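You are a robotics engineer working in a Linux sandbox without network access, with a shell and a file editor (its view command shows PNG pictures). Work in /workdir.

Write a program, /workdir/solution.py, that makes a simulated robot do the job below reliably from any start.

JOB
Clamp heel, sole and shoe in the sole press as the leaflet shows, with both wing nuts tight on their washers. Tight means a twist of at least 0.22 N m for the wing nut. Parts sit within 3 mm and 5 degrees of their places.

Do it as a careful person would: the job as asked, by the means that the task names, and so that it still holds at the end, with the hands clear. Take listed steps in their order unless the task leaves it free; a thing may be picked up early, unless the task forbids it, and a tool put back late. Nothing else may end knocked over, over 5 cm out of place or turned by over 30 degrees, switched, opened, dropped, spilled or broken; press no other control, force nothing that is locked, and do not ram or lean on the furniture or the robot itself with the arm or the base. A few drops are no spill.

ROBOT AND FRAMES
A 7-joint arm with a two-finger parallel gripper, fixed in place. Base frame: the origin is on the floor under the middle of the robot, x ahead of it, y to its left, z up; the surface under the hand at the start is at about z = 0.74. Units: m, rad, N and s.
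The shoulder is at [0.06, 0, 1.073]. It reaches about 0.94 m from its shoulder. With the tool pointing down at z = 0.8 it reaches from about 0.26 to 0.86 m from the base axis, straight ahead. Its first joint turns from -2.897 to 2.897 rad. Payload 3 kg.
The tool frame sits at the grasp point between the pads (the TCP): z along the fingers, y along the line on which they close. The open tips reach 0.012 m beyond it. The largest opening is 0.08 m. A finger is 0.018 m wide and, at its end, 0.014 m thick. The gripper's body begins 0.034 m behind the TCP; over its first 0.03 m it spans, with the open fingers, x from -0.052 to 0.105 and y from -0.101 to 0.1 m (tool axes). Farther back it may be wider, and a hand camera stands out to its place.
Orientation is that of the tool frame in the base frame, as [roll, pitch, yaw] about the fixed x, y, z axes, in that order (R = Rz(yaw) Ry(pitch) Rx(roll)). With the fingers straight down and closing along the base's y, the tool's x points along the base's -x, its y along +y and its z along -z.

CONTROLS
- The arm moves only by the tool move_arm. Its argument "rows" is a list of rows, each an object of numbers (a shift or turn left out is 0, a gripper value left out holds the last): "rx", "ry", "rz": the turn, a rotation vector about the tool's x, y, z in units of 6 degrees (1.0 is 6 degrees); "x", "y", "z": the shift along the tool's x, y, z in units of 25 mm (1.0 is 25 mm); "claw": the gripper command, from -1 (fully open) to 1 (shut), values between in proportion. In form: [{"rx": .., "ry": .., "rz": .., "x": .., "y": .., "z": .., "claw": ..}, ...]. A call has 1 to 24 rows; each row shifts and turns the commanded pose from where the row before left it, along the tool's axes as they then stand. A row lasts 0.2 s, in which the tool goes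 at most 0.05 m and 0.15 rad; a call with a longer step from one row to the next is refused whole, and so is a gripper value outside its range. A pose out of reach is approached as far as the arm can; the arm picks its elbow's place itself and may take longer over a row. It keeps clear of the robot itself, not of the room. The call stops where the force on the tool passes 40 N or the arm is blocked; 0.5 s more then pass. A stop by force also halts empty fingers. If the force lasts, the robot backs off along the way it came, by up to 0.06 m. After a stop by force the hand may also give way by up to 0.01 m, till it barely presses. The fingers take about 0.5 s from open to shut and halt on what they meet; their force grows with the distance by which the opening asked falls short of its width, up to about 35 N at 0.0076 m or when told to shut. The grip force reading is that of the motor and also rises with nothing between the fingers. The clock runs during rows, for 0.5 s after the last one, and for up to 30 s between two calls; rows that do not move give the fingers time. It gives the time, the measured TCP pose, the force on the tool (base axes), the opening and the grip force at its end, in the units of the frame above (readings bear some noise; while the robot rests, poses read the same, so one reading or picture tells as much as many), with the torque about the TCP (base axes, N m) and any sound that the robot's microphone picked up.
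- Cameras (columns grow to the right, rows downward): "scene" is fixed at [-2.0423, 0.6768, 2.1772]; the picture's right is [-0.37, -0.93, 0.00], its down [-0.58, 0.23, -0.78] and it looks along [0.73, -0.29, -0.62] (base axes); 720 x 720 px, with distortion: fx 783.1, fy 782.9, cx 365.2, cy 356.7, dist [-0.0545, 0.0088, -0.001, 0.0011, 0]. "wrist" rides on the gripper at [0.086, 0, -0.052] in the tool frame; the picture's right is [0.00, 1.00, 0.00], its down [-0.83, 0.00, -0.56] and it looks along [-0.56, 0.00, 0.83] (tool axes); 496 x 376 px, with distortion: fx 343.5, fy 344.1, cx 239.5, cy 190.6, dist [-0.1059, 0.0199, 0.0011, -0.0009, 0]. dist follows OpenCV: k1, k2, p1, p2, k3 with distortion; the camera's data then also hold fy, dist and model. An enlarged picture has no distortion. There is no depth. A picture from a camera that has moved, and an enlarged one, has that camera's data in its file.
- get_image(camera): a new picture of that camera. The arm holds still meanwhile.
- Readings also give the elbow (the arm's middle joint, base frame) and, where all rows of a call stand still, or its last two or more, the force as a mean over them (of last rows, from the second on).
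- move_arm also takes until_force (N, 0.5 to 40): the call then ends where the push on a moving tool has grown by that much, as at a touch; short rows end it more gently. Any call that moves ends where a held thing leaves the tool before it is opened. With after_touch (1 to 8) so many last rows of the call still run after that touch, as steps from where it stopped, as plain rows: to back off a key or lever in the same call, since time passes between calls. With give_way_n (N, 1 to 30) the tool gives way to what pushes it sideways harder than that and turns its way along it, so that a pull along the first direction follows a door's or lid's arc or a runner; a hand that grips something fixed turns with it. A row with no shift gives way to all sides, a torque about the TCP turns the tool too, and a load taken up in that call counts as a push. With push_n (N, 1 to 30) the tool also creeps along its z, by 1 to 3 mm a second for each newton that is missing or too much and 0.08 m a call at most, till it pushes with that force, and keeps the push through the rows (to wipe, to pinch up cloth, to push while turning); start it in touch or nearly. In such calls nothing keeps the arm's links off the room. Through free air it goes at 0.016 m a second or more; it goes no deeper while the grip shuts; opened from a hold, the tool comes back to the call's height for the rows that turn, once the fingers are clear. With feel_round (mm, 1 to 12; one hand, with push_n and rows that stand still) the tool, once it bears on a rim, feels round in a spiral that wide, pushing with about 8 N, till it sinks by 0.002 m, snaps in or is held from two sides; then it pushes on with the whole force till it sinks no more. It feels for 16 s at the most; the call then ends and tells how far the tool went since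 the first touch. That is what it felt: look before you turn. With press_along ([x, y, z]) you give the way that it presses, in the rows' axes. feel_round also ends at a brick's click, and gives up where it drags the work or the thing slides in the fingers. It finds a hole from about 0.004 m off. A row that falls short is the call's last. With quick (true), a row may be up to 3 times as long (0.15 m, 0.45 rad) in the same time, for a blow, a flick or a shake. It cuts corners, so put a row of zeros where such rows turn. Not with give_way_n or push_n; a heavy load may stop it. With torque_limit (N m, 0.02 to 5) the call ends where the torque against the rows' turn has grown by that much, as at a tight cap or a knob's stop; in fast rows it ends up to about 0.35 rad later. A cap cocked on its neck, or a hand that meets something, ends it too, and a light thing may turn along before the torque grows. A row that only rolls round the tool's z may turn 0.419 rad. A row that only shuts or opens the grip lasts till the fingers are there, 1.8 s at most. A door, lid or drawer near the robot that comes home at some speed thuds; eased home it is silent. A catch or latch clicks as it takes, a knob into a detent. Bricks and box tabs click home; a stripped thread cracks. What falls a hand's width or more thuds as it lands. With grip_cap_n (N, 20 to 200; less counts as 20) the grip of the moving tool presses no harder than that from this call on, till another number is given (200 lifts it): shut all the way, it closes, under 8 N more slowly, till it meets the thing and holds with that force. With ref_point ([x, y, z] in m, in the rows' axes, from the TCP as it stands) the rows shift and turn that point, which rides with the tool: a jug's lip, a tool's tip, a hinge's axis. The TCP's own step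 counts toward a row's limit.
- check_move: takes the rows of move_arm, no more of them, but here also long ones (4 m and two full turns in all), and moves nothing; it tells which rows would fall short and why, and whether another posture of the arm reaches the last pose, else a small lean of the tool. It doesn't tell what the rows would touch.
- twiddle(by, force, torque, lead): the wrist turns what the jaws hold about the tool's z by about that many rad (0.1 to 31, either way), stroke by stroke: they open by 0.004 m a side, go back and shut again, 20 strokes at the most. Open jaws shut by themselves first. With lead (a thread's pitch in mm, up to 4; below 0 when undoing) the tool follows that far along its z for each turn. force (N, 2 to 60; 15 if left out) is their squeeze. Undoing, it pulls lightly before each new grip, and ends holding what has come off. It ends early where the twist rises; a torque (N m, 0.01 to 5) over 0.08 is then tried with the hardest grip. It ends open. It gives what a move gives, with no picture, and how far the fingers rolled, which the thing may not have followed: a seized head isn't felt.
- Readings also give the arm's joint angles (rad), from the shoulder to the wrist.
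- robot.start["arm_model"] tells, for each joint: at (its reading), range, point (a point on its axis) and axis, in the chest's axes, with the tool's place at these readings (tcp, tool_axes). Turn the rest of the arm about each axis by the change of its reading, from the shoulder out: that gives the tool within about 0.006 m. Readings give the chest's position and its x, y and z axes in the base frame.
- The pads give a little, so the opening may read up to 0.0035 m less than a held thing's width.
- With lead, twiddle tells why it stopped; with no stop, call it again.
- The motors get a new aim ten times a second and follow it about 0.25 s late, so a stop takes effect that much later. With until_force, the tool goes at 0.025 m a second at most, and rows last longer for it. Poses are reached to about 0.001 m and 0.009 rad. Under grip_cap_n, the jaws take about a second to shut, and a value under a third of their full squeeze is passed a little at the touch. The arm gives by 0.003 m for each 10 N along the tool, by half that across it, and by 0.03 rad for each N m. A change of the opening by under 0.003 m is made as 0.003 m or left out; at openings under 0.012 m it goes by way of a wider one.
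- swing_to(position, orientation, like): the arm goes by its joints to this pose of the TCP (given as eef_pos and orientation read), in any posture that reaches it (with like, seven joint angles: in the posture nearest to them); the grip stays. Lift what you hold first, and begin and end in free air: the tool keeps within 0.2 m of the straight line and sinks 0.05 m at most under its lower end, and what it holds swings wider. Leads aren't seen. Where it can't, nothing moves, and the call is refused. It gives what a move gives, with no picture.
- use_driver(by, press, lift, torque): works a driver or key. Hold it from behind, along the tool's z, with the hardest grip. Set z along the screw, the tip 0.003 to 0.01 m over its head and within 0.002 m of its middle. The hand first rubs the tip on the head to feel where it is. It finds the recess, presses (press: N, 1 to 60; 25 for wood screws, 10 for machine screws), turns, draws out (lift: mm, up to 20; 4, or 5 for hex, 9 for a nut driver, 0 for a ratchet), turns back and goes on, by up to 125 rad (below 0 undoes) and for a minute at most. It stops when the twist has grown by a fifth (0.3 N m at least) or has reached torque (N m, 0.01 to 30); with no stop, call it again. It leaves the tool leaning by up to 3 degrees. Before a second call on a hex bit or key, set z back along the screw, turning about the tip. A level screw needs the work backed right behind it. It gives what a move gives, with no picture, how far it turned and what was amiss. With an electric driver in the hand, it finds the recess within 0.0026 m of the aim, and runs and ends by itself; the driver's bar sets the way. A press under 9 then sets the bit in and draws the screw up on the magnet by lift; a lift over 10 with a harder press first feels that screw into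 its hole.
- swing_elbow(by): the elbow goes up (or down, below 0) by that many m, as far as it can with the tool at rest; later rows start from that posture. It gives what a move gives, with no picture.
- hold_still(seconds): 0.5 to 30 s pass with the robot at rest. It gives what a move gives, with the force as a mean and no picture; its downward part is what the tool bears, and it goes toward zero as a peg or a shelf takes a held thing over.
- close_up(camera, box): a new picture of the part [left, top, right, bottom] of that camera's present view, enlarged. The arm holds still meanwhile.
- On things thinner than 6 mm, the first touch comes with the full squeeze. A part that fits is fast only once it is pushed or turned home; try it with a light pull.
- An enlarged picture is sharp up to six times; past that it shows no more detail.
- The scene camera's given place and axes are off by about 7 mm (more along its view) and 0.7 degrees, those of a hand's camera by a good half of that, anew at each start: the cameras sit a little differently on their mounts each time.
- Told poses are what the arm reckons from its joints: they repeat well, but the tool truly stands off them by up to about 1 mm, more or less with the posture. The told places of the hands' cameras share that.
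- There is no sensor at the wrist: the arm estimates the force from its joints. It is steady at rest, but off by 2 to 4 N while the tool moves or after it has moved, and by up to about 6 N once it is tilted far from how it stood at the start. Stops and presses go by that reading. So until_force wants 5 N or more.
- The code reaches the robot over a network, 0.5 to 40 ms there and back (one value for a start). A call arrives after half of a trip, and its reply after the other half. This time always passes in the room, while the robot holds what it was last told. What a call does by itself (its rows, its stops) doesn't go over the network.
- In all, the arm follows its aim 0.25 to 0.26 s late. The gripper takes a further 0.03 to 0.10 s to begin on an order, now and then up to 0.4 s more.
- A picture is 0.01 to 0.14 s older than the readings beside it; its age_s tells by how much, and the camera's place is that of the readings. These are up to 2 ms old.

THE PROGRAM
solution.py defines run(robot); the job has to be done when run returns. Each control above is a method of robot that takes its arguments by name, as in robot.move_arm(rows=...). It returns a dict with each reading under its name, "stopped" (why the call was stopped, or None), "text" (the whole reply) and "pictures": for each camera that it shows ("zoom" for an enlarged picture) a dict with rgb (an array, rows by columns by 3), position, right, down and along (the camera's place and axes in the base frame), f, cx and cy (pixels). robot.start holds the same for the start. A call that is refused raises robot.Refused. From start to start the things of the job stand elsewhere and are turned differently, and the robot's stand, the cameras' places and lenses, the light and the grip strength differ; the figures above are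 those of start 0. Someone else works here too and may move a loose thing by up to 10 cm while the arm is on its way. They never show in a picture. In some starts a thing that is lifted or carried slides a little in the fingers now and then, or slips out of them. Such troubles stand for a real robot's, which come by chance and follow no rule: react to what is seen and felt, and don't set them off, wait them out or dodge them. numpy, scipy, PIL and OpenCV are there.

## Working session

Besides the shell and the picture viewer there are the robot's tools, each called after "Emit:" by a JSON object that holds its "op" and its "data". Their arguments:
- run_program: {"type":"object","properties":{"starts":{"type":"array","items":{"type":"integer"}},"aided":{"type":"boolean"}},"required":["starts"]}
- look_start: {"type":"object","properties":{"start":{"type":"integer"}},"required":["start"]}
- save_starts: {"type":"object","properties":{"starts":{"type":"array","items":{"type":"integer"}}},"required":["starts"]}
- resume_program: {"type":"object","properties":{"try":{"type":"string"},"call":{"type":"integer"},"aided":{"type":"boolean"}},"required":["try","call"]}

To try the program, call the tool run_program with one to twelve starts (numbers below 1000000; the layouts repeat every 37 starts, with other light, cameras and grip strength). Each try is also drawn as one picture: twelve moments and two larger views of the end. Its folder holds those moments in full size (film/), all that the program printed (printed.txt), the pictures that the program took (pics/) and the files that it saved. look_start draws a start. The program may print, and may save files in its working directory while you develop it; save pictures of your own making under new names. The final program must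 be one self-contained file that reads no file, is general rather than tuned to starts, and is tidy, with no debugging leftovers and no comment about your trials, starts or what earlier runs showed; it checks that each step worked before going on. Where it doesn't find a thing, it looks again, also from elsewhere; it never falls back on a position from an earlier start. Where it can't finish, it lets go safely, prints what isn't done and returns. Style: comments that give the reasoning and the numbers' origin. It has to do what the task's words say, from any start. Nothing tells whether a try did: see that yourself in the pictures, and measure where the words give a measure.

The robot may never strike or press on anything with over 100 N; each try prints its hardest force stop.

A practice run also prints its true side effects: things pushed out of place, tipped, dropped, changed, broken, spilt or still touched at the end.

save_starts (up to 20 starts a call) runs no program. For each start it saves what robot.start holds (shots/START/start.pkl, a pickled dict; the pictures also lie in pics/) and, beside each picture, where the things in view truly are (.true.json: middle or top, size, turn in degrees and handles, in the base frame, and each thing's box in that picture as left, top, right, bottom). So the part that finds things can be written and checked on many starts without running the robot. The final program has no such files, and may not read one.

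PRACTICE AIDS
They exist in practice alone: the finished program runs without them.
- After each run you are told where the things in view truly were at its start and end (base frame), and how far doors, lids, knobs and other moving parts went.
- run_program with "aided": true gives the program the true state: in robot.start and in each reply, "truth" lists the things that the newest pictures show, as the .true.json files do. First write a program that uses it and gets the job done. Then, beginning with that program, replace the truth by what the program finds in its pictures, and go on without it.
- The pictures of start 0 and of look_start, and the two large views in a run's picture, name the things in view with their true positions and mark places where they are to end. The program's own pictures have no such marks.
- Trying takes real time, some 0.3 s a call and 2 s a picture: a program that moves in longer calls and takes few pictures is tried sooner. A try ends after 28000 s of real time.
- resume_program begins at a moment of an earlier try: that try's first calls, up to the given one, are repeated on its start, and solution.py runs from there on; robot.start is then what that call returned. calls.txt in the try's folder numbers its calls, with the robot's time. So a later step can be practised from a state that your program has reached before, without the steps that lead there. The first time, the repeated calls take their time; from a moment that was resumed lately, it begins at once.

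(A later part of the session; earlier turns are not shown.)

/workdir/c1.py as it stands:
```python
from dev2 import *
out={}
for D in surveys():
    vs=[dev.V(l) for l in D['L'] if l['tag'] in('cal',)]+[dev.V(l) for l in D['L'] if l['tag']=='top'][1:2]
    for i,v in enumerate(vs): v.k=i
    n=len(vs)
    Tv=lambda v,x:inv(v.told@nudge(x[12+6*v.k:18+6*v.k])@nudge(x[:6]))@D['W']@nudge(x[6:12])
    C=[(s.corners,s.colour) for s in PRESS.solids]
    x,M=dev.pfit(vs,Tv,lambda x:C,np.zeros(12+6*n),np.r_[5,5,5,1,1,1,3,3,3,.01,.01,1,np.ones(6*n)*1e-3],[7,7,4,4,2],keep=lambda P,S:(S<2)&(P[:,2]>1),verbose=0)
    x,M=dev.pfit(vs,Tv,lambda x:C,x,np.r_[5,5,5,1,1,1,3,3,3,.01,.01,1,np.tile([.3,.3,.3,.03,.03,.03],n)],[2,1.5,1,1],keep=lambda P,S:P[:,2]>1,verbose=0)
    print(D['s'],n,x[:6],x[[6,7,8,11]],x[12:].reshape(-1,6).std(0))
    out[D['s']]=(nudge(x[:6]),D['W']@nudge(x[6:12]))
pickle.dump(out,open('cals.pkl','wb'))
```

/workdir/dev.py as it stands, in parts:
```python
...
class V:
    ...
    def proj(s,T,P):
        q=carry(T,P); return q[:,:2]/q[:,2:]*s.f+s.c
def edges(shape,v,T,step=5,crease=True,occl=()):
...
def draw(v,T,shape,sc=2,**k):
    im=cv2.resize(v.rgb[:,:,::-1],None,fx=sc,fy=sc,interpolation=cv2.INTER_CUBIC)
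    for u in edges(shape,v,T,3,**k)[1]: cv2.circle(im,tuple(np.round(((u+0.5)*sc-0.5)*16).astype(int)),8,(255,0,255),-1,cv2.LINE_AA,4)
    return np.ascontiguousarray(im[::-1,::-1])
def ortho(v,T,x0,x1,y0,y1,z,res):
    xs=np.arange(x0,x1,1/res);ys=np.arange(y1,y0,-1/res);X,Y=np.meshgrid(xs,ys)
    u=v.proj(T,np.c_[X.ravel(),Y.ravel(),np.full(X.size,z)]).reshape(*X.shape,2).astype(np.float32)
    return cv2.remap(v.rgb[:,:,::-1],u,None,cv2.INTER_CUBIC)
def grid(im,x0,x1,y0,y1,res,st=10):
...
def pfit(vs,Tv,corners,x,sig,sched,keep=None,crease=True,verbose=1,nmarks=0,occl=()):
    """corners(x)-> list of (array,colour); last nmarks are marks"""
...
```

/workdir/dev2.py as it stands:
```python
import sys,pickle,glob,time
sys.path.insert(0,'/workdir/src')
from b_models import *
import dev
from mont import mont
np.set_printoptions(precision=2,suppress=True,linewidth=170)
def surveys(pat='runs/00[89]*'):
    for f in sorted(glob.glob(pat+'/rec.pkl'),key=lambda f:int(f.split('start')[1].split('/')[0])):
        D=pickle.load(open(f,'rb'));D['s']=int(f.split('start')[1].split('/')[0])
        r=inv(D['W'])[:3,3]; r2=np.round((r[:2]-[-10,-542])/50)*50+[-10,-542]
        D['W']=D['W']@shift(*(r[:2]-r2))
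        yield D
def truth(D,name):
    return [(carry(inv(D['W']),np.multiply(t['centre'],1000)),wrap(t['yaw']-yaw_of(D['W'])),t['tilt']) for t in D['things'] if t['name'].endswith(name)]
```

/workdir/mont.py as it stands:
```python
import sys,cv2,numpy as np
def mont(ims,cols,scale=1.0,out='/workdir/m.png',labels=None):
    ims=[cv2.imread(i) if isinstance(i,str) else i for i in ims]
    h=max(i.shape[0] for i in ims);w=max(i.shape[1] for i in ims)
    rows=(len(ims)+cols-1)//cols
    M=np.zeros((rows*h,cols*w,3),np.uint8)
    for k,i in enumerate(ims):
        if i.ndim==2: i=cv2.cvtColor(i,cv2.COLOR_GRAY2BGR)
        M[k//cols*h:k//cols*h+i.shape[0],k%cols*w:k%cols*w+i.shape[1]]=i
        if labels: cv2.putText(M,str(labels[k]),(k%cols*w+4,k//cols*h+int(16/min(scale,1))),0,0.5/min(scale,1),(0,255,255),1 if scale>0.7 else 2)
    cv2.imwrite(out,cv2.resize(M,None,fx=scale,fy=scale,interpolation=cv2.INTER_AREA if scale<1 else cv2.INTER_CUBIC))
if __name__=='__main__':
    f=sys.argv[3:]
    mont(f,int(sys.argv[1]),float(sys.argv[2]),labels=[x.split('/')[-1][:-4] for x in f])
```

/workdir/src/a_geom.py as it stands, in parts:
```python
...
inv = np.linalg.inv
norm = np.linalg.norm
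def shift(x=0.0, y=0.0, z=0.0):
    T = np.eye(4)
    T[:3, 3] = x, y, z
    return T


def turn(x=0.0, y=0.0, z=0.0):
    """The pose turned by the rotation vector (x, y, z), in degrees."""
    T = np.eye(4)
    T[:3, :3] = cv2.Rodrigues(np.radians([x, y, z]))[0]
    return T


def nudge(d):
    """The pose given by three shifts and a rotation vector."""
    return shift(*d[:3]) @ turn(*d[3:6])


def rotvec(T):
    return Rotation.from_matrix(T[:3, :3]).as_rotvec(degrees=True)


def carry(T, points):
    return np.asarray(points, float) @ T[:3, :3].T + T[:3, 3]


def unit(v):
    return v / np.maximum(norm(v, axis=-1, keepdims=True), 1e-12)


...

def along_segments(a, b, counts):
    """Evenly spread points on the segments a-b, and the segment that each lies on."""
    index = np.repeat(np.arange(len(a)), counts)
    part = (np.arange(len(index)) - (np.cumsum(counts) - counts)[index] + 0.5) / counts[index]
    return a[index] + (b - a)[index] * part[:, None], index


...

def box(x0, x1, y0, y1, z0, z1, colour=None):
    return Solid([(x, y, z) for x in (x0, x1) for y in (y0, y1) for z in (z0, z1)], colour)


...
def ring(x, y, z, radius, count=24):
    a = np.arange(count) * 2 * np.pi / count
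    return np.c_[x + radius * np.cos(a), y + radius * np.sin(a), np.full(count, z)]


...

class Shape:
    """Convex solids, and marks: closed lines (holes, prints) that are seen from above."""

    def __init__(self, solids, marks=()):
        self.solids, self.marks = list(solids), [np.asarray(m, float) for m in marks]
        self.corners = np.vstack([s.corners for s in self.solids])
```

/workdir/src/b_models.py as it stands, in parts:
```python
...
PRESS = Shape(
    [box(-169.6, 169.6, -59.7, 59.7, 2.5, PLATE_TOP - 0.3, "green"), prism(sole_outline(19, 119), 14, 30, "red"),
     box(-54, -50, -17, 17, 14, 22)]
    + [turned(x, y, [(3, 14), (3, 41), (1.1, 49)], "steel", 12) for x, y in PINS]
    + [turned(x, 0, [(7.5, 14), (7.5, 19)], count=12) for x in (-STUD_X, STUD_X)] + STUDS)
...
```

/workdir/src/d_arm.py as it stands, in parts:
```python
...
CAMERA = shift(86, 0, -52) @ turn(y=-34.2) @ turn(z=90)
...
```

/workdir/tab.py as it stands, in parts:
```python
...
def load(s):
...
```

```bash
cd /workdir && sed -i 's/P\[:,2\]>1/P[:,2]>3/g' c1.py && python c1.py | cut -c1-100 | head -5 && cat > col.py <<'EOF'
from dev2 import *
import matplotlib; matplotlib.use('Agg'); import matplotlib.pyplot as plt
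cal=pickle.load(open('cals.pkl','rb'))
def feat(rgb):
    l=np.log(cv2.GaussianBlur(rgb.astype(np.float32),(0,0),1)+4);return np.dstack([l[...,0]-l[...,1],l[...,1]-l[...,2],l[...,1]])
def patch(x0,x1,y0,y1,z,n=60): return np.c_[np.random.uniform(x0,x1,n),np.random.uniform(y0,y1,n),np.full(n,z)]
S={};B=[]
for D in surveys():
    m,W=cal[D['s']];bs=[]
    for l in D['L']:
        if l['tag'] in('search',): continue
        v=dev.V(l);T=inv(v.told@m)@W;F=feat(v.rgb)
        def samp(P,im=F):
            u=v.proj(T,P).round().astype(int);k=(u>=0).all(1)&(u<[496,270]).all(1);return im[u[k,1],u[k,0]]
        b=samp(patch(-420,420,-220,100,0,20000));b=b[(abs(b[:,0]-.15)<.15)&(abs(b[:,1]-.25)<.2)&(b[:,2]>3.7)]
        if len(b)<50: continue
        b0=np.median(b,0);bs.append(b0)
        R={'board':patch(-200,200,70,95,0),'bench':patch(440,540,-200,80,-9),'plate':patch(-140,0,40,55,14),'red':patch(40,90,-20,20,30),'tan':np.r_[patch(-380,-350,-160,30,14),patch(-129,-121,-190,-150,56,10)],'yellow':patch(-256,-246,-115,-85,69)}
        R['heel']=np.vstack([patch(-15,15,-15,15,8)+p for p,y,t in truth(D,'block')])
        R['washer']=np.vstack([ring(0,0,1,9,12)+p for p,y,t in truth(D,'washer')])
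        if l['tag']=='nut': R['nut']=np.vstack([ring(0,0,-3,5,12)+p for p,y,t in truth(D,'nut')])
        for k,P in R.items(): S.setdefault(k,[]).append(samp(P)-b0)
    bs=np.array(bs);print(D['s'],np.median(bs,0),bs.std(0))
fig,ax=plt.subplots(1,2,figsize=(16,8))
for k,c in zip(S,['k','gray','g','r','orange','y','brown','b','m']):
    X=np.vstack(S[k]);X=X[np.random.permutation(len(X))[:2500]];ax[0].scatter(X[:,0],X[:,1],s=3,c=c,label=k);ax[1].scatter(X[:,0],X[:,2],s=3,c=c)
    print(k,np.percentile(X,[5,50,95],axis=0).T.round(2).tolist())
ax[0].legend();ax[0].grid();ax[1].grid();plt.tight_layout();plt.savefig('m.png',dpi=90)
EOF
python col.py
```

```text
1 6 [ 1.71 -0.27 10.05 -0.17 -0.07  0.34] [-0.41 -0.33 -0.31 -0.18] [0.12 0.11 0.23 0.02 0.01 0.02]
3 6 [-1.01  0.08 -5.25 -0.25  0.13  0.01] [-1.41  0.66 -0.27  0.09] [0.13 0.14 0.22 0.02 0.01 0.01]
4 6 [-5.58 -2.72  4.63  0.07 -0.2  -0.02] [-0.12 -0.94 -1.82  0.06] [0.15 0.14 0.39 0.02 0.01 0.01]
7 6 [-3.79  3.11 -3.3   0.16  0.12 -0.01] [-0.52  0.62 -0.6   0.05] [0.06 0.05 0.19 0.02 0.01 0.01]
9 6 [-0.08  1.93 -2.52  0.1   0.05 -0.07] [1.06 1.27 1.41 0.01] [0.23 0.12 0.14 0.03 0.02 0.02]Traceback (most recent call last):
  File "/workdir/col.py", line 2, in <module>
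    import matplotlib; matplotlib.use('Agg'); import matplotlib.pyplot as plt
    ^^^^^^^^^^^^^^^^^
ModuleNotFoundError: No module named 'matplotlib'
```

View /workdir/m.png

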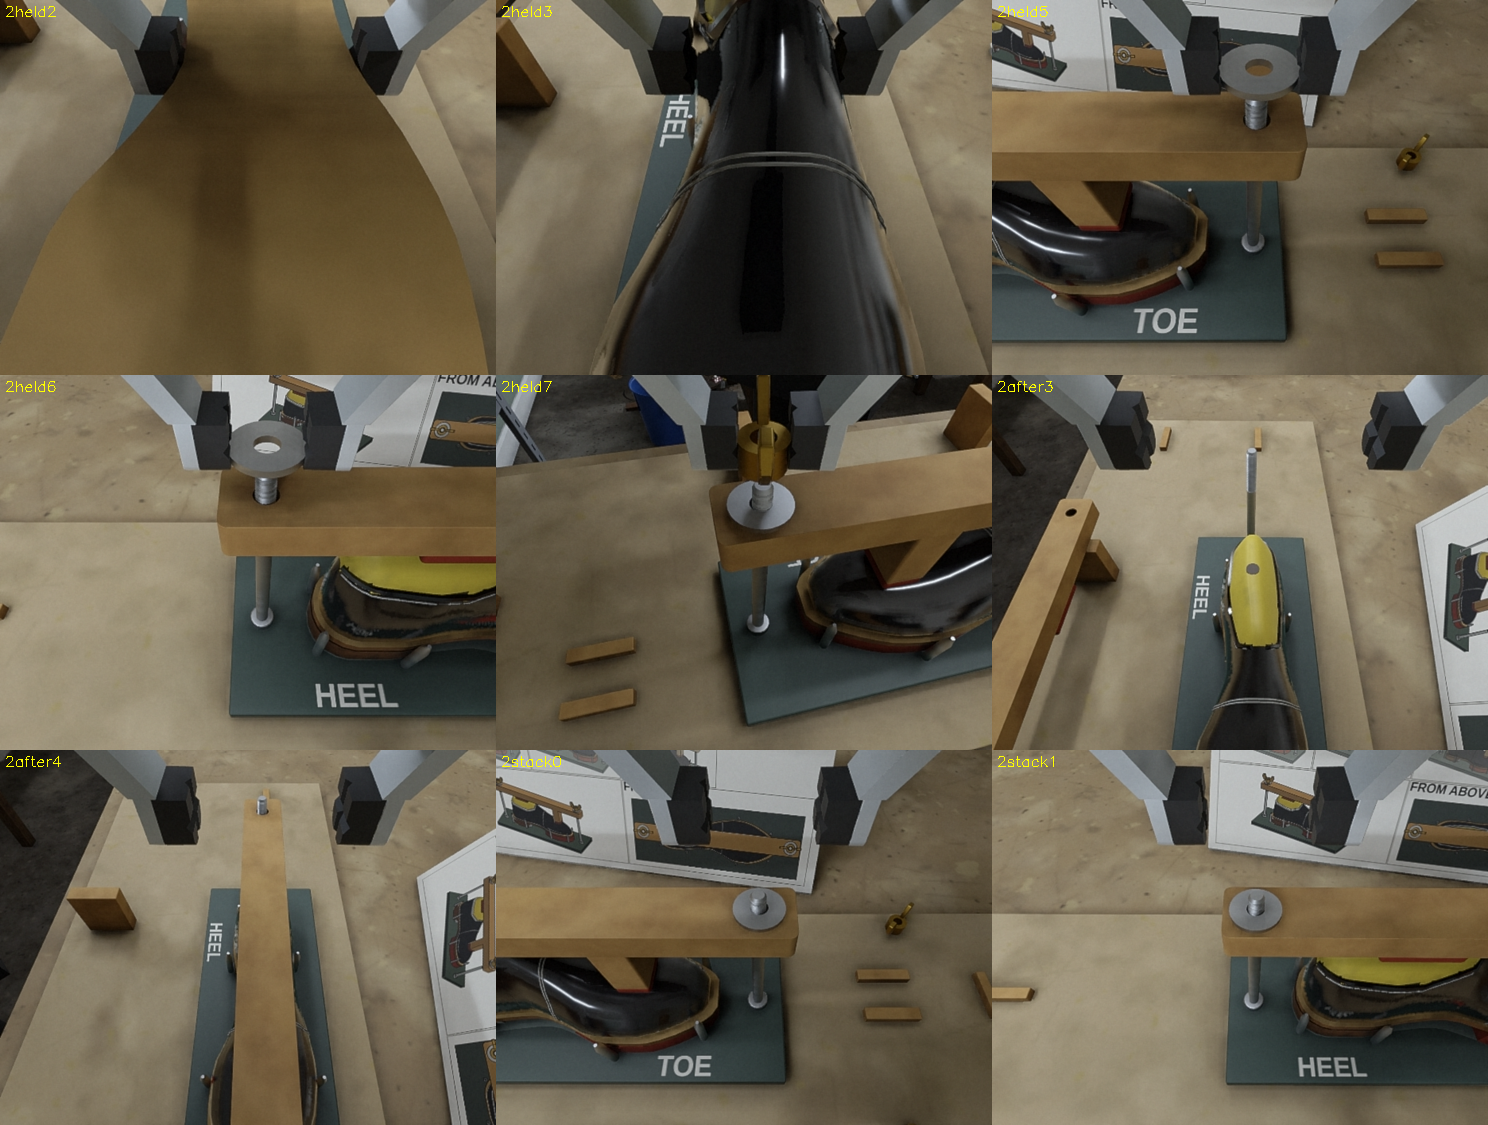

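```bash
cd /workdir && python - <<'EOF'
s=open('col.py').read()
s=s.replace("import matplotlib; matplotlib.use('Agg'); import matplotlib.pyplot as plt\n","")
s=s[:s.index("fig,ax")]+'''
im=np.full((700,1300,3),255,np.uint8)
def px(a,b,k): return (int(650*k+(a+0.6)*300),int(700-(b+1)*230) if k==0 else int(700-(b+3)*170))
for k in (0,1):
  for a in np.arange(-.5,1.6,.25): cv2.line(im,px(a,-9,k),px(a,9,k),(220,)*3);cv2.putText(im,'%.2f'%a,(px(a,0,k)[0]-12,695),0,.35,0)
  for b in np.arange(-3,2.1,.25): cv2.line(im,px(-.5,b,k),px(1.5,b,k),(220,)*3);cv2.putText(im,'%.2f'%b,px(-.6,b,k),0,.35,0)
for k,c in zip(S,[(0,0,0),(140,140,140),(0,150,0),(0,0,255),(0,140,255),(0,210,210),(30,60,120),(255,0,0),(255,0,255)]):
    X=np.vstack(S[k]);X=X[np.random.permutation(len(X))[:2000]]
    for a,b,l in X: cv2.circle(im,px(a,b,0),1,c,-1);cv2.circle(im,px(a,l,1),1,c,-1)
    print(k,np.percentile(X,[5,50,95],axis=0).T.astype(float).round(2).tolist())
cv2.imwrite('m.png',im)
'''
open('col.py','w').write(s)
EOF
python col.py
```

```text
1 [0.18 0.29 4.53] [0.01 0.01 0.1 ]
3 [0.11 0.18 5.26] [0.   0.01 0.07]
4 [0.16 0.25 4.8 ] [0.01 0.01 0.13]
7 [0.12 0.2  4.8 ] [0.01 0.01 0.11]
9 [0.19 0.28 5.  ] [0.01 0.02 0.11]
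10 [0.11 0.25 4.8 ] [0.01 0.01 0.13]
11 [0.1  0.23 5.14] [0.01 0.02 0.09]
12 [0.08 0.19 4.93] [0.01 0.01 0.11]
13 [0.13 0.24 4.88] [0.01 0.01 0.07]
16 [0.14 0.21 5.03] [0.01 0.01 0.09]
17 [0.1  0.23 4.75] [0.01 0.01 0.11]
24 [0.14 0.26 4.84] [0.01 0.02 0.11]
25 [0.18 0.32 4.82] [0.01 0.01 0.1 ]
26 [0.14 0.19 4.77] [0.01 0.01 0.11]
30 [0.13 0.25 4.74] [0.01 0.02 0.11]
board [[-0.03, -0.01, 0.01], [-0.05, -0.01, 0.02], [-0.13, 0.09, 0.25]]
bench [[0.03, 0.05, 0.07], [0.03, 0.08, 0.13], [-0.58, -0.41, -0.28]]
plate [[-0.27, -0.23, -0.2], [-0.21, -0.18, -0.15], [-0.57, -0.31, -0.17]]
red [[0.66, 0.74, 0.83], [0.08, 0.11, 0.15], [-1.01, -0.77, -0.63]]
tan [[-0.0, 0.05, 0.09], [0.1, 0.15, 0.19], [0.01, 0.12, 0.32]]
yellow [[-0.07, -0.02, 0.02], [-0.05, 0.4, 0.73], [-0.67, 0.2, 0.44]]
heel [[0.09, 0.19, 0.28], [-0.12, -0.04, 0.06], [-1.36, -1.06, -0.73]]
washer [[-0.13, -0.11, -0.08], [-0.26, -0.23, -0.18], [-0.44, 0.13, 0.31]]
nut [[0.07, 0.18, 0.39], [0.57, 0.92, 1.18], [-1.53, -0.65, 0.11]]
```

View /workdir/m.png

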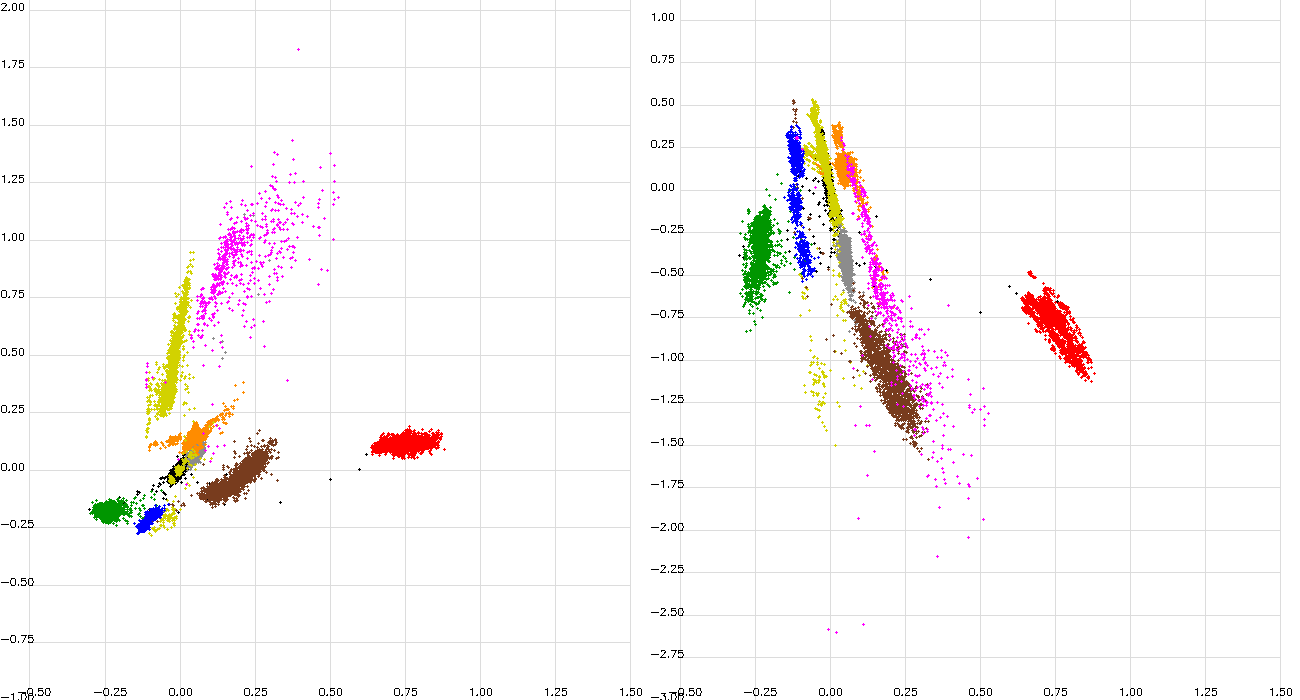

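```bash
cd /workdir && cat > col.py <<'EOF'
from dev2 import *
cal=pickle.load(open('cals.pkl','rb'))
def patch(x0,x1,y0,y1,z,n=60): return np.c_[np.random.uniform(x0,x1,n),np.random.uniform(y0,y1,n),np.full(n,z)]
S={}
for D in surveys():
    m,W=cal[D['s']];s={}
    for l in D['L']:
        if l['tag'] in('search',): continue
        v=dev.V(l);T=inv(v.told@m)@W;F=cv2.GaussianBlur(v.rgb.astype(np.float32),(0,0),1)
        def samp(P,im=F):
            u=v.proj(T,P).round().astype(int);k=(u>=0).all(1)&(u<[496,270]).all(1);return im[u[k,1],u[k,0]]
        R={'board':np.r_[patch(-200,200,70,95,0),patch(180,400,-200,-80,0)],'bench':patch(440,540,-200,80,-9),'plate':patch(-140,0,40,55,14),'red':patch(40,90,-20,20,30),'tan':np.r_[patch(-380,-350,-160,30,14),patch(-129,-121,-190,-150,30,30),patch(121,129,-190,-150,30,30)],'yellow':patch(-256,-246,-115,-85,69)}
        R['heel']=np.vstack([patch(-22,22,-22,22,0)+p for p,y,t in truth(D,'block')])
        R['washer']=np.vstack([ring(0,0,1,9,12)+p for p,y,t in truth(D,'washer')])
        if l['tag']=='nut': R['nut']=np.vstack([ring(0,0,-3,5,12)+p for p,y,t in truth(D,'nut')])
        for k,P in R.items(): s.setdefault(k,[]).append(samp(P))
    b=np.median(np.vstack(s['board']),0);g=np.array([146,131,105])/b
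    print(D['s'],b,*[(np.median(np.vstack(s[k]),0)*g).round() for k in('bench','tan','plate','red','washer')])
    for k in s: p=np.vstack(s[k])*g;S.setdefault(k,[]).append(np.c_[p[:,0]-p[:,1],p[:,1]-p[:,2],p[:,1]])
im=np.full((700,1300,3),255,np.uint8)
def px(a,b,k): return (int(650*k+(a+30)*4.5),int(690-(b+20)*5) if k==0 else int(690-b*3))
for k in (0,1):
  for a in range(-20,110,10): cv2.line(im,px(a,-99,k),px(a,999,k),(220,)*3);cv2.putText(im,str(a),(px(a,0,k)[0]-12,695),0,.35,0)
  for b in range(-20,250,10): cv2.line(im,px(-20,b,k),px(110,b,k),(220,)*3);cv2.putText(im,str(b),px(-30,b,k),0,.35,0)
for k,c in zip(S,[(0,0,0),(140,140,140),(0,150,0),(0,0,255),(0,140,255),(0,210,210),(30,60,120),(255,0,0),(255,0,255)]):
    X=np.vstack(S[k]);X=X[np.random.permutation(len(X))[:2000]]
    for a,b,l in X: cv2.circle(im,px(a,b,0),1,c,-1);cv2.circle(im,px(a+b,l,1),1,c,-1)
    print(k,np.percentile(X,[5,50,95],axis=0).T.astype(int).tolist())
cv2.imwrite('m.png',im)
EOF
python col.py
```

```text
1 [113.06  93.88  70.15] [102.  87.  61.] [163. 132.  86.] [79. 92. 91.] [136.  50.  34.] [144. 148. 153.]
3 [221.22 198.06 166.54] [104.  89.  66.] [167. 142. 100.] [85. 95. 90.] [139.  63.  45.] [139. 136. 133.]
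4 [159.8  136.94 106.83] [84. 72. 51.] [136. 108.  69.] [81. 91. 89.] [137.  56.  40.] [112. 112. 114.]
7 [132.01 115.46  91.77] [105.  91.  70.] [174. 142.  96.] [76. 90. 90.] [130.  52.  37.] [136. 140. 144.]
9 [185.03 152.88 116.32] [96. 80. 59.] [172. 144. 103.] [86. 96. 91.] [136.  59.  41.] [136. 135. 135.]
10 [149.03 135.7  105.69] [82. 68. 49.] [152. 123.  83.] [84. 93. 90.] [131.  54.  37.] [142. 141. 146.]
11 [193.16 176.56 141.39] [85. 71. 52.] [164. 133.  87.] [83. 93. 89.] [129.  55.  38.] [129. 128. 128.]
12 [146.52 135.64 112.63] [95. 80. 59.] [167. 136.  93.] [85. 97. 95.] [143.  58.  42.] [149. 148. 151.]
13 [154.39 136.22 107.63] [88. 74. 53.] [169. 137.  92.] [80. 89. 86.] [133.  55.  38.] [150. 149. 152.]
16 [182.49 159.24 130.34] [87. 72. 53.] [171. 143. 101.] [87. 97. 92.] [135.  60.  42.] [140. 140. 138.]
17 [133.65 121.44  96.77] [96. 81. 58.] [170. 138.  93.] [79. 92. 90.] [143.  58.  40.] [141. 142. 146.]
24 [142.67 123.41  94.11] [111.  94.  71.] [167. 135.  88.] [87. 99. 96.] [145.  62.  43.] [145. 144. 145.]
25 [151.48 127.16  91.12] [97. 82. 58.] [173. 144. 100.] [80. 92. 92.] [144.  57.  40.] [119. 120. 122.]
26 [136.98 119.12  97.61] [98. 83. 61.] [186. 153. 100.] [80. 92. 91.] [138.  55.  39.] [142. 143. 146.]
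30 [121.68 105.9   80.17] [99. 86. 64.] [185. 155. 104.] [ 89. 103. 103.] [151.  63.  45.] [156. 159. 167.]
board [[12, 14, 17], [21, 25, 29], [98, 131, 161]]
bench [[12, 14, 17], [18, 21, 25], [64, 80, 95]]
plate [[-14, -10, -7], [0, 2, 6], [73, 92, 106]]
red [[68, 79, 90], [13, 16, 19], [42, 56, 65]]
tan [[20, 27, 32], [23, 45, 55], [38, 137, 182]]
yellow [[2, 13, 17], [18, 80, 99], [71, 168, 215]]
heel [[12, 15, 19], [4, 7, 9], [26, 38, 55]]
washer [[-4, 0, 3], [-7, 0, 4], [76, 140, 163]]
nut [[11, 22, 29], [15, 42, 82], [20, 58, 135]]
```

View /workdir/m.png

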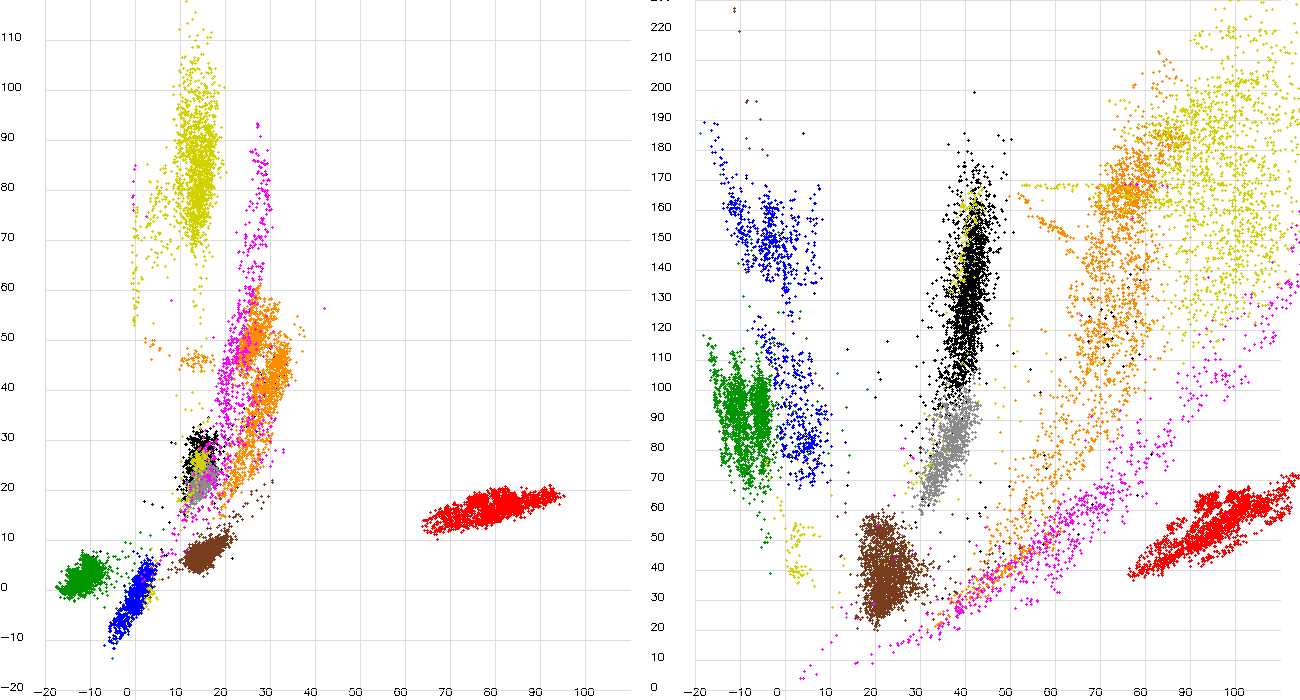

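```bash
cd /workdir && mkdir -p old && cp -r src old/src1 && python - <<'EOF'
from dev2 import *
from d_arm import CAMERA
for D in list(surveys())[:6]:
    E=np.array([np.r_[(e:=inv(l['told']@CAMERA)@dev.V(l).told)[:3,3],rotvec(e)] for l in D['L']]);w=D['start']['pictures']['wrist']
    print(D['s'],E.mean(0),E.std(0),round(w['f']),round(w['cx']),round(w['cy']),w['dist'][:2],w['rgb'].shape)
EOF
python - <<'EOF'
s=open('/workdir/src/a_geom.py').read()
s=s[:s.index("def along_segments")]+'''def gap_between(A, B):
    """How far two poses are apart: (mm, degrees)."""
    return norm((A - B)[:3, 3]), norm(rotvec(inv(A) @ B))


class Solid:
    """A convex body, with the colour by which it is sought (None: it only hides and hinders)."""

    def __init__(self, corners, colour=None):
        corners = np.asarray(corners, float)
        hull = ConvexHull(corners)
        self.colour = colour
        self.corners = corners[hull.vertices]
        self.planes = np.unique(hull.equations.round(6), axis=0)
        ends, normals = [], []
        for i, neighbours in enumerate(hull.neighbors):
            for k, j in enumerate(neighbours):
                if i < j and hull.equations[i, :3] @ hull.equations[j, :3] < 0.99999:
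                    ends.append(corners[np.delete(hull.simplices[i], k)])
                    normals.append(hull.equations[[i, j], :3])
        self.ends, self.normals = np.array(ends), np.array(normals)
        self.wire = np.vstack([self.corners, self.edge_points(5)[0]])

    def edge_points(self, spacing):
        """Points along the edges, each with the edge's direction and the normals of its two faces."""
        start, span = self.ends[:, 0], self.ends[:, 1] - self.ends[:, 0]
        counts = np.ceil(norm(span, axis=1) / spacing).astype(int)
        edge = np.repeat(np.arange(len(span)), counts)
        part = (np.arange(len(edge)) - (np.cumsum(counts) - counts)[edge] + 0.5) / counts[edge]
        return start[edge] + span[edge] * part[:, None], unit(span)[edge], self.normals[edge]

    def distance(self, points):
        """How far the points are outside (never too much; below zero inside)."""
        return (self.planes[:, :3] @ points.T + self.planes[:, 3:]).max(0)

    def hit(self, eye, rays, grow=0.0):
        """The multiple of each ray at which it enters the body; infinite where it misses."""
        rate = self.planes[:, :3] @ rays.T + 1e-12
        t = (grow - self.planes @ np.r_[eye, 1])[:, None] / rate
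        enter, leave = np.where(rate < 0, t, 0).max(0), np.where(rate > 0, t, np.inf).min(0)
        return np.where(enter < leave, enter, np.inf)


'''+s[s.index("def box("):s.index("class Shape")]+'''class Shape:
    """Convex solids and marks (lines on them, such as a hole's rim), with points along all edges."""

    def __init__(self, solids, marks=()):
        self.solids = list(solids)
        self.corners = np.vstack([s.corners for s in self.solids])
        self.middle = (self.corners.min(0) + self.corners.max(0)) / 2
        self.size = np.ptp(self.corners, axis=0).max()
        self.colours = list(dict.fromkeys(s.colour for s in self.solids if s.colour))
        samples = []
        for k, solid in enumerate(self.solids):
            if solid.colour:
                points, along, normals = solid.edge_points(min(3, self.size / 45))
                # Where two solids of one colour join, no edge shows.
                keep = np.ones(len(points), bool)
                for other in self.solids:
                    if other is not solid and other.colour == solid.colour:
                        keep &= other.distance(points) > 0.05
                samples.append((points[keep], along[keep], normals[keep], np.full(keep.sum(), k)))
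        for line in marks:
            samples.append((line, unit(np.gradient(line, axis=0)), np.zeros((len(line), 2, 3)), np.full(len(line), -1)))
        if samples:
            self.points, self.along, self.normals, self.owner = map(np.concatenate, zip(*samples))

    def edges_from(self, eye):
        """The edge points that show from there, and for each the colour that ends at it ("" if none)."""
        facing = np.einsum("pfi,pi->pf", self.normals, unit(eye - self.points))
        contour = facing[:, 0] * facing[:, 1] < 0
        crease = (facing.min(1) > 0.15) & ((self.normals[:, 0] * self.normals[:, 1]).sum(1) < 0.6)
        index = np.flatnonzero(contour | crease | (self.owner < 0))
        owner = self.owner[index]
        colour = np.where(contour[index], np.array([s.colour or "" for s in self.solids])[owner], "")
        shows = np.ones(len(index), bool)
        for k, solid in enumerate(self.solids):
            t = np.where(owner == k, np.inf, solid.hit(eye, self.points[index] - eye, -0.05))
            shows &= t > 1
            colour[(t < np.inf) & (colour == (solid.colour or ""))] = ""
        return index[shows], colour[shows]


class Thing:
    """A shape at a pose in the press frame (None while that isn't known)."""

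    def __init__(self, shape, pose=None):
        self.shape, self.pose = shape, pose

    @property
    def middle(self):
        return carry(self.pose, self.shape.middle)
'''
open('/workdir/src/a_geom.py','w').write(s)
# old dev tools keep using the old geometry
for f in ('dev.py','dev2.py'):
    t=open('/workdir/'+f).read().replace("/workdir/src","/workdir/old/src1");open('/workdir/'+f,'w').write(t)
EOF
cat > g7.py <<'EOF'
from dev2 import *
D=pickle.load(open('runs/012_start2/rec.pkl','rb'));D3=pickle.load(open('runs/010_start2/rec.pkl','rb'))
vs=[dev.V(l) for l in D['L']]+[dev.V(D3['L'][i]) for i in (2,3,5,8)]
for i,v in enumerate(vs): v.k=i
n=len(vs)
Tv=lambda v,x:inv(v.told@nudge(x[12+6*v.k:18+6*v.k])@nudge(x[:6]))@D['W']@nudge(x[6:12])
C=[(s.corners,s.colour) for s in PRESS.solids]
x,M=dev.pfit(vs,Tv,lambda x:C,np.zeros(12+6*n),np.r_[5,5,5,1,1,1,.5,.5,.5,.01,.01,.1,np.ones(6*n)*1e-3],[7,7,4,4,2],keep=lambda P,S:(S<2)&(P[:,2]>3))
x,M=dev.pfit(vs,Tv,lambda x:C,x,np.r_[5,5,5,1,1,1,.1,.1,.1,.01,.01,.03,np.tile([.5,.5,.5,.05,.05,.05],n)],[2,1.5,1,1],keep=lambda P,S:P[:,2]>3)
print(x[:12])
pickle.dump([(l,Tv(v,x)@shift(-250,-60,0)@turn(z=90)) for l,v in zip(D['L'],vs)],open('shoe2.pkl','wb'))
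pickle.dump(nudge(x[:6]),open('mount2.pkl','wb'))
o=[]
for i,z in((0,0),(0,52)):
    T=Tv(vs[i],x)@shift(-250,-60,0)@turn(z=90);o.append(dev.grid(dev.ortho(vs[i],T,-125,125,-45,45,z,4),-125,125,-45,45,4))
T=Tv(vs[2],x)@shift(-250,-60,0)@turn(z=90)@turn(x=90);o.append(dev.grid(dev.ortho(vs[2],T,-125,125,-10,80,0,4),-125,125,-10,80,4))
mont(o,1)
EOF
python g7.py
```

```text
1 [ 0.62 -0.6  -0.02  0.02 -0.02  0.01] [0.53 0.61 0.18 0.04 0.05 0.04] 344 240 191 [-0.11  0.02] (376, 496, 3)
3 [ 0.26 -0.12  0.17 -0.07 -0.01  0.08] [0.34 0.36 0.18 0.07 0.07 0.04] 344 240 191 [-0.11  0.02] (376, 496, 3)
4 [-0.7  -0.43  0.05  0.03 -0.02  0.08] [0.51 0.6  0.28 0.04 0.06 0.04] 344 240 191 [-0.11  0.02] (376, 496, 3)
7 [ 0.36 -0.1   0.14 -0.   -0.03 -0.03] [0.4  0.41 0.19 0.04 0.04 0.04] 344 240 191 [-0.11  0.02] (376, 496, 3)
9 [-0.45 -0.19  0.07 -0.06 -0.01  0.09] [0.54 0.5  0.21 0.06 0.05 0.04] 344 240 191 [-0.11  0.02] (376, 496, 3)
10 [-0.43 -0.44  0.01 -0.06 -0.01  0.07] [0.27 0.37 0.19 0.04 0.05 0.03] 344 240 191 [-0.11  0.02] (376, 496, 3)
med res 0.203 [0.62, 0.21, 0.06, 0.16, 0.23, 0.21, 0.21, 0.16, 0.25, 0.25]
med res 0.18 [0.12, 0.17, 0.1, 0.09, 0.36, 0.09, 0.23, 0.12, 0.25, 0.28]
[ 2.85  2.96 -2.52  0.18 -0.08 -0.1  -1.17  0.51  0.82  0.02 -0.01  0.09]
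```

View /workdir/m.png

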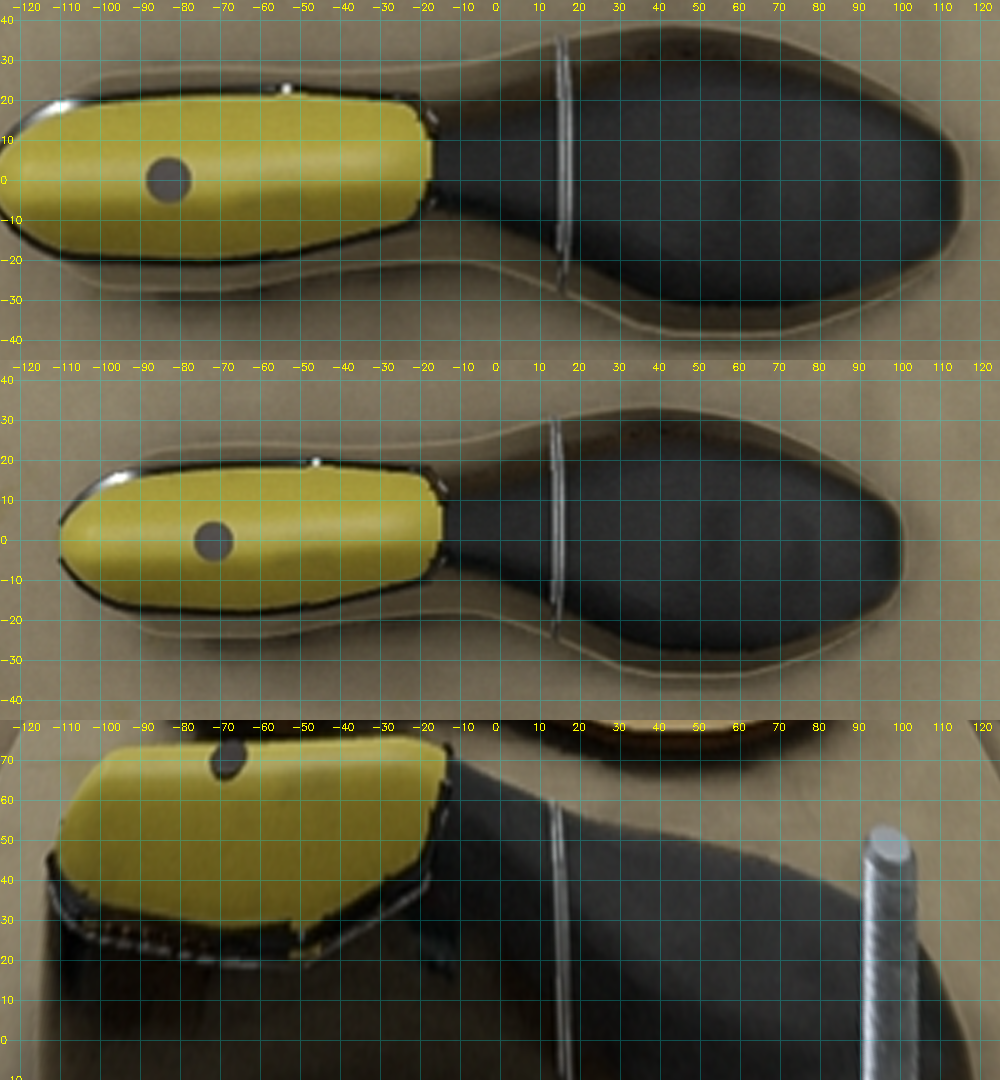

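```bash
cd /workdir && python - <<'EOF'
from dev2 import *
from d_arm import CAMERA
for D in list(surveys())[:6]:
    E=np.array([(dev.V(l).told@inv(CAMERA)-l['told'])[:3,3] for l in D['L']]);F=np.array([(dev.V(l).told@inv(CAMERA)-l['aim'])[:3,3] for l in D['L']]);G=np.array([(l['told']-l['aim'])[:3,3] for l in D['L']])
    print(D['s'],E.mean(0),E.std(0),F.std(0),G.std(0))
EOF
cat > g8.py <<'EOF'
from dev2 import *
cal=pickle.load(open('cals.pkl','rb'))
vs=[]
for l,T in pickle.load(open('shoe2.pkl','rb')): v=dev.V(l);v.T=T;vs.append(v)
for D in surveys():
    if D['s'] in (10,11,12,13,16,17):
        m,W=cal[D['s']]
        for l in D['L']:
            if l['tag']=='shoe': v=dev.V(l);v.T=inv(v.told@m)@W@shift(-250,-60)@turn(z=90);vs.append(v)
# thimble + collar (marks)
cx=np.array([-111,-107,-98,-88,-72,-52,-35,-19,-14.5]);hw=np.array([1.5,7.5,13.5,16.5,17.5,17.3,15.3,12.5,7]);cy=np.array([0,0,0,0,0,1,2.5,3.5,4]);cz=np.array([47,46,46,46,46,46,50,54,63.])
def cor(x):
    a=x[:36].reshape(4,9);X,Y,H,Z=cx+a[0],cy+a[1],hw+a[2],cz+a[3]
    return [(box(-5,5,-5,5,0,5).corners,None),(np.r_[np.c_[X,Y-H,Z],np.c_[X,Y+H,Z][::-1]],0),(ring(-68+x[36],x[37],69+x[38],4.7+x[39]),0)]
top=[v for v in vs if unit(inv(v.T)[:3,3]-[-60,0,50])[2]>0.86]
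x,M=dev.pfit(top,lambda v,x:v.T,cor,np.zeros(40),np.r_[2,[.3]*7,2,[2]*18,[4]*9,2,2,3,1],[2.5,2,1.5,1,1],nmarks=2)
print(len(top),np.c_[cx,cy,hw,cz]+x[:36].reshape(4,9).T,x[36:]+[-68,0,69,4.7])
# body: stations with outline at z=2 and a ridge
sx=np.array([-114,-108,-96,-75,-50,-30,-12,0,15,35,55,75,95,108,114.]);sl=np.array([6,16,23,25,24.5,24.5,26,28,32,35.5,35.5,31,22,13,5.]);sr=-np.array([6,16,23,24,21,18,17,19,25,34,36,35,27,19,11.]);sh=np.array([40,56,68,70,70,70,67,60,50,42,37,33,27,20,13.])
def cor2(x):
    a=x.reshape(3,-1);L,R,H=sl+a[0],sr+a[1],sh+a[2];c,h=(L+R)/2,(L-R)/2
    sec=[np.array([(sx[i],c[i]+s*h[i]*w,H[i]*z) for w,z in((1,0),(.98,.25),(.88,.5),(.66,.76),(.36,.94),(.1,1)) for s in(-1,1)]) for i in range(len(sx))]
    return [(np.r_[sec[i],sec[i+1]],'k') for i in range(len(sx)-1)]
M2=Shape([Solid(c,k) for c,k in cor2(np.zeros(45))],M.marks)
mont([dev.draw(v,v.T,M2,1,crease=False) for v in vs[:6]],3)
EOF
python g8.py
```

```text
1 [-0.34  1.04 -0.19] [0.22 0.25 0.14] [0.35 0.45 0.23] [0.25 0.3  0.22]
3 [-0.    0.51 -0.07] [0.24 0.22 0.2 ] [0.4  0.33 0.32] [0.24 0.27 0.27]
4 [ 0.12 -1.12 -0.21] [0.27 0.33 0.18] [0.35 0.33 0.39] [0.22 0.33 0.32]
7 [-0.11  0.54 -0.15] [0.19 0.29 0.15] [0.41 0.35 0.27] [0.31 0.24 0.31]
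9 [ 0.58 -0.58 -0.02] [0.28 0.34 0.19] [0.44 0.4  0.29] [0.28 0.33 0.31]
10 [-0.42 -0.53 -0.08] [0.21 0.25 0.12] [0.35 0.4  0.27] [0.26 0.3  0.31]
med res 0.243 [0.21, 0.11, 0.35, 0.31, 0.21, 0.43, 0.3, 0.1, 0.23, 0.07, 0.27, 0.4, 0.12, 0.17, 0.26, 0.06, 0.68, 0.59, 0.56]
19 [[-110.19   -0.      2.92   52.09]
 [-106.92    0.27    8.63   50.6 ]
 [ -98.02   -0.12   14.75   50.25]
 [ -88.03    0.22   16.48   48.66]
 [ -71.91    0.51   17.87   46.73]
 [ -51.94    1.11   17.87   44.3 ]
 [ -35.09    2.72   15.74   47.27]
 [ -19.29    3.76   12.51   54.18]
 [ -14.03    4.31    3.36   65.45]] [-68.06  -0.04  69.91   4.67]
```

View /workdir/m.png

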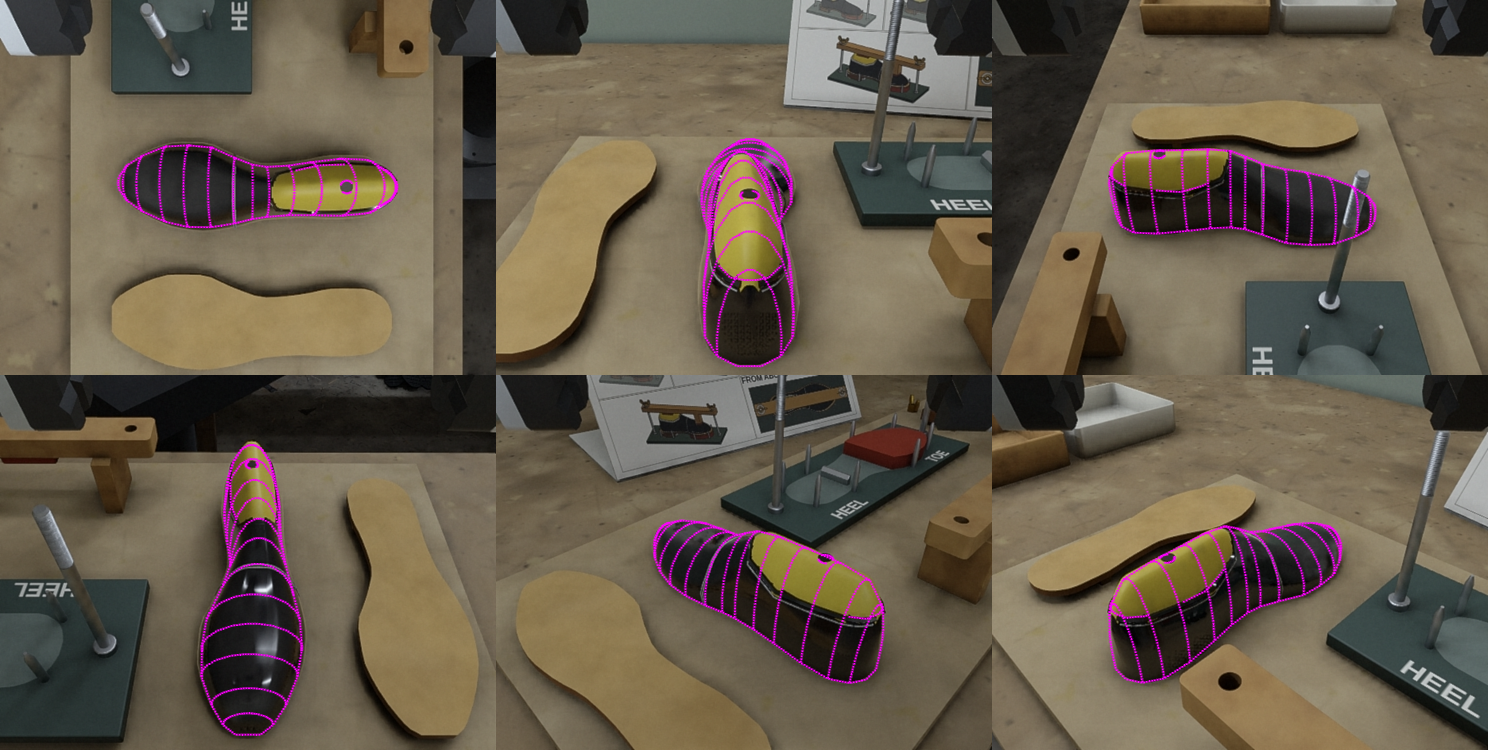

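```bash
cd /workdir && cat > c2.py <<'EOF'
from dev2 import *
from d_arm import CAMERA
R={0:[],1:[]}
for D in list(surveys())[:12]:
  for mode in (0,1):
    Ls=[l for l in D['L'] if l['tag'] in('cal',)]+[l for l in D['L'] if l['tag']=='top'][1:2]
    vs=[dev.V(l) for l in Ls]
    for i,v in enumerate(vs):
        v.k=i
        if mode: v.told=Ls[i]['told']@CAMERA
    n=len(vs)
    Tv=lambda v,x:inv(v.told@nudge(x[12+6*v.k:18+6*v.k])@nudge(x[:6]))@D['W']@nudge(x[6:12])
    C=[(s.corners,s.colour) for s in PRESS.solids]
    x,M=dev.pfit(vs,Tv,lambda x:C,np.zeros(12+6*n),np.r_[5,5,5,1,1,1,3,3,3,.01,.01,1,np.ones(6*n)*1e-3],[7,7,4,4,2],keep=lambda P,S:(S<2)&(P[:,2]>3),verbose=0)
    x,M=dev.pfit(vs,Tv,lambda x:C,x,np.r_[5,5,5,1,1,1,3,3,3,.01,.01,1,np.tile([.3,.3,.3,.03,.03,.03],n)],[2,1.5,1],keep=lambda P,S:P[:,2]>3,verbose=0)
    R[mode].append(np.r_[x[[6,7,8,11]],x[12:].reshape(-1,6).std(0)*[1,1,1,10,10,10]])
for m in R: print(np.sqrt(np.mean(np.square(R[m]),0)),np.mean(R[m],0)[:4])
EOF
python c2.py
```

```text
[0.73 0.76 0.79 0.09 0.12 0.12 0.25 0.2  0.12 0.13] [-0.01 -0.23 -0.3   0.02]
[0.55 0.3  0.76 0.09 0.14 0.12 0.22 0.18 0.13 0.2 ] [-0.28  0.01 -0.07  0.04]
```

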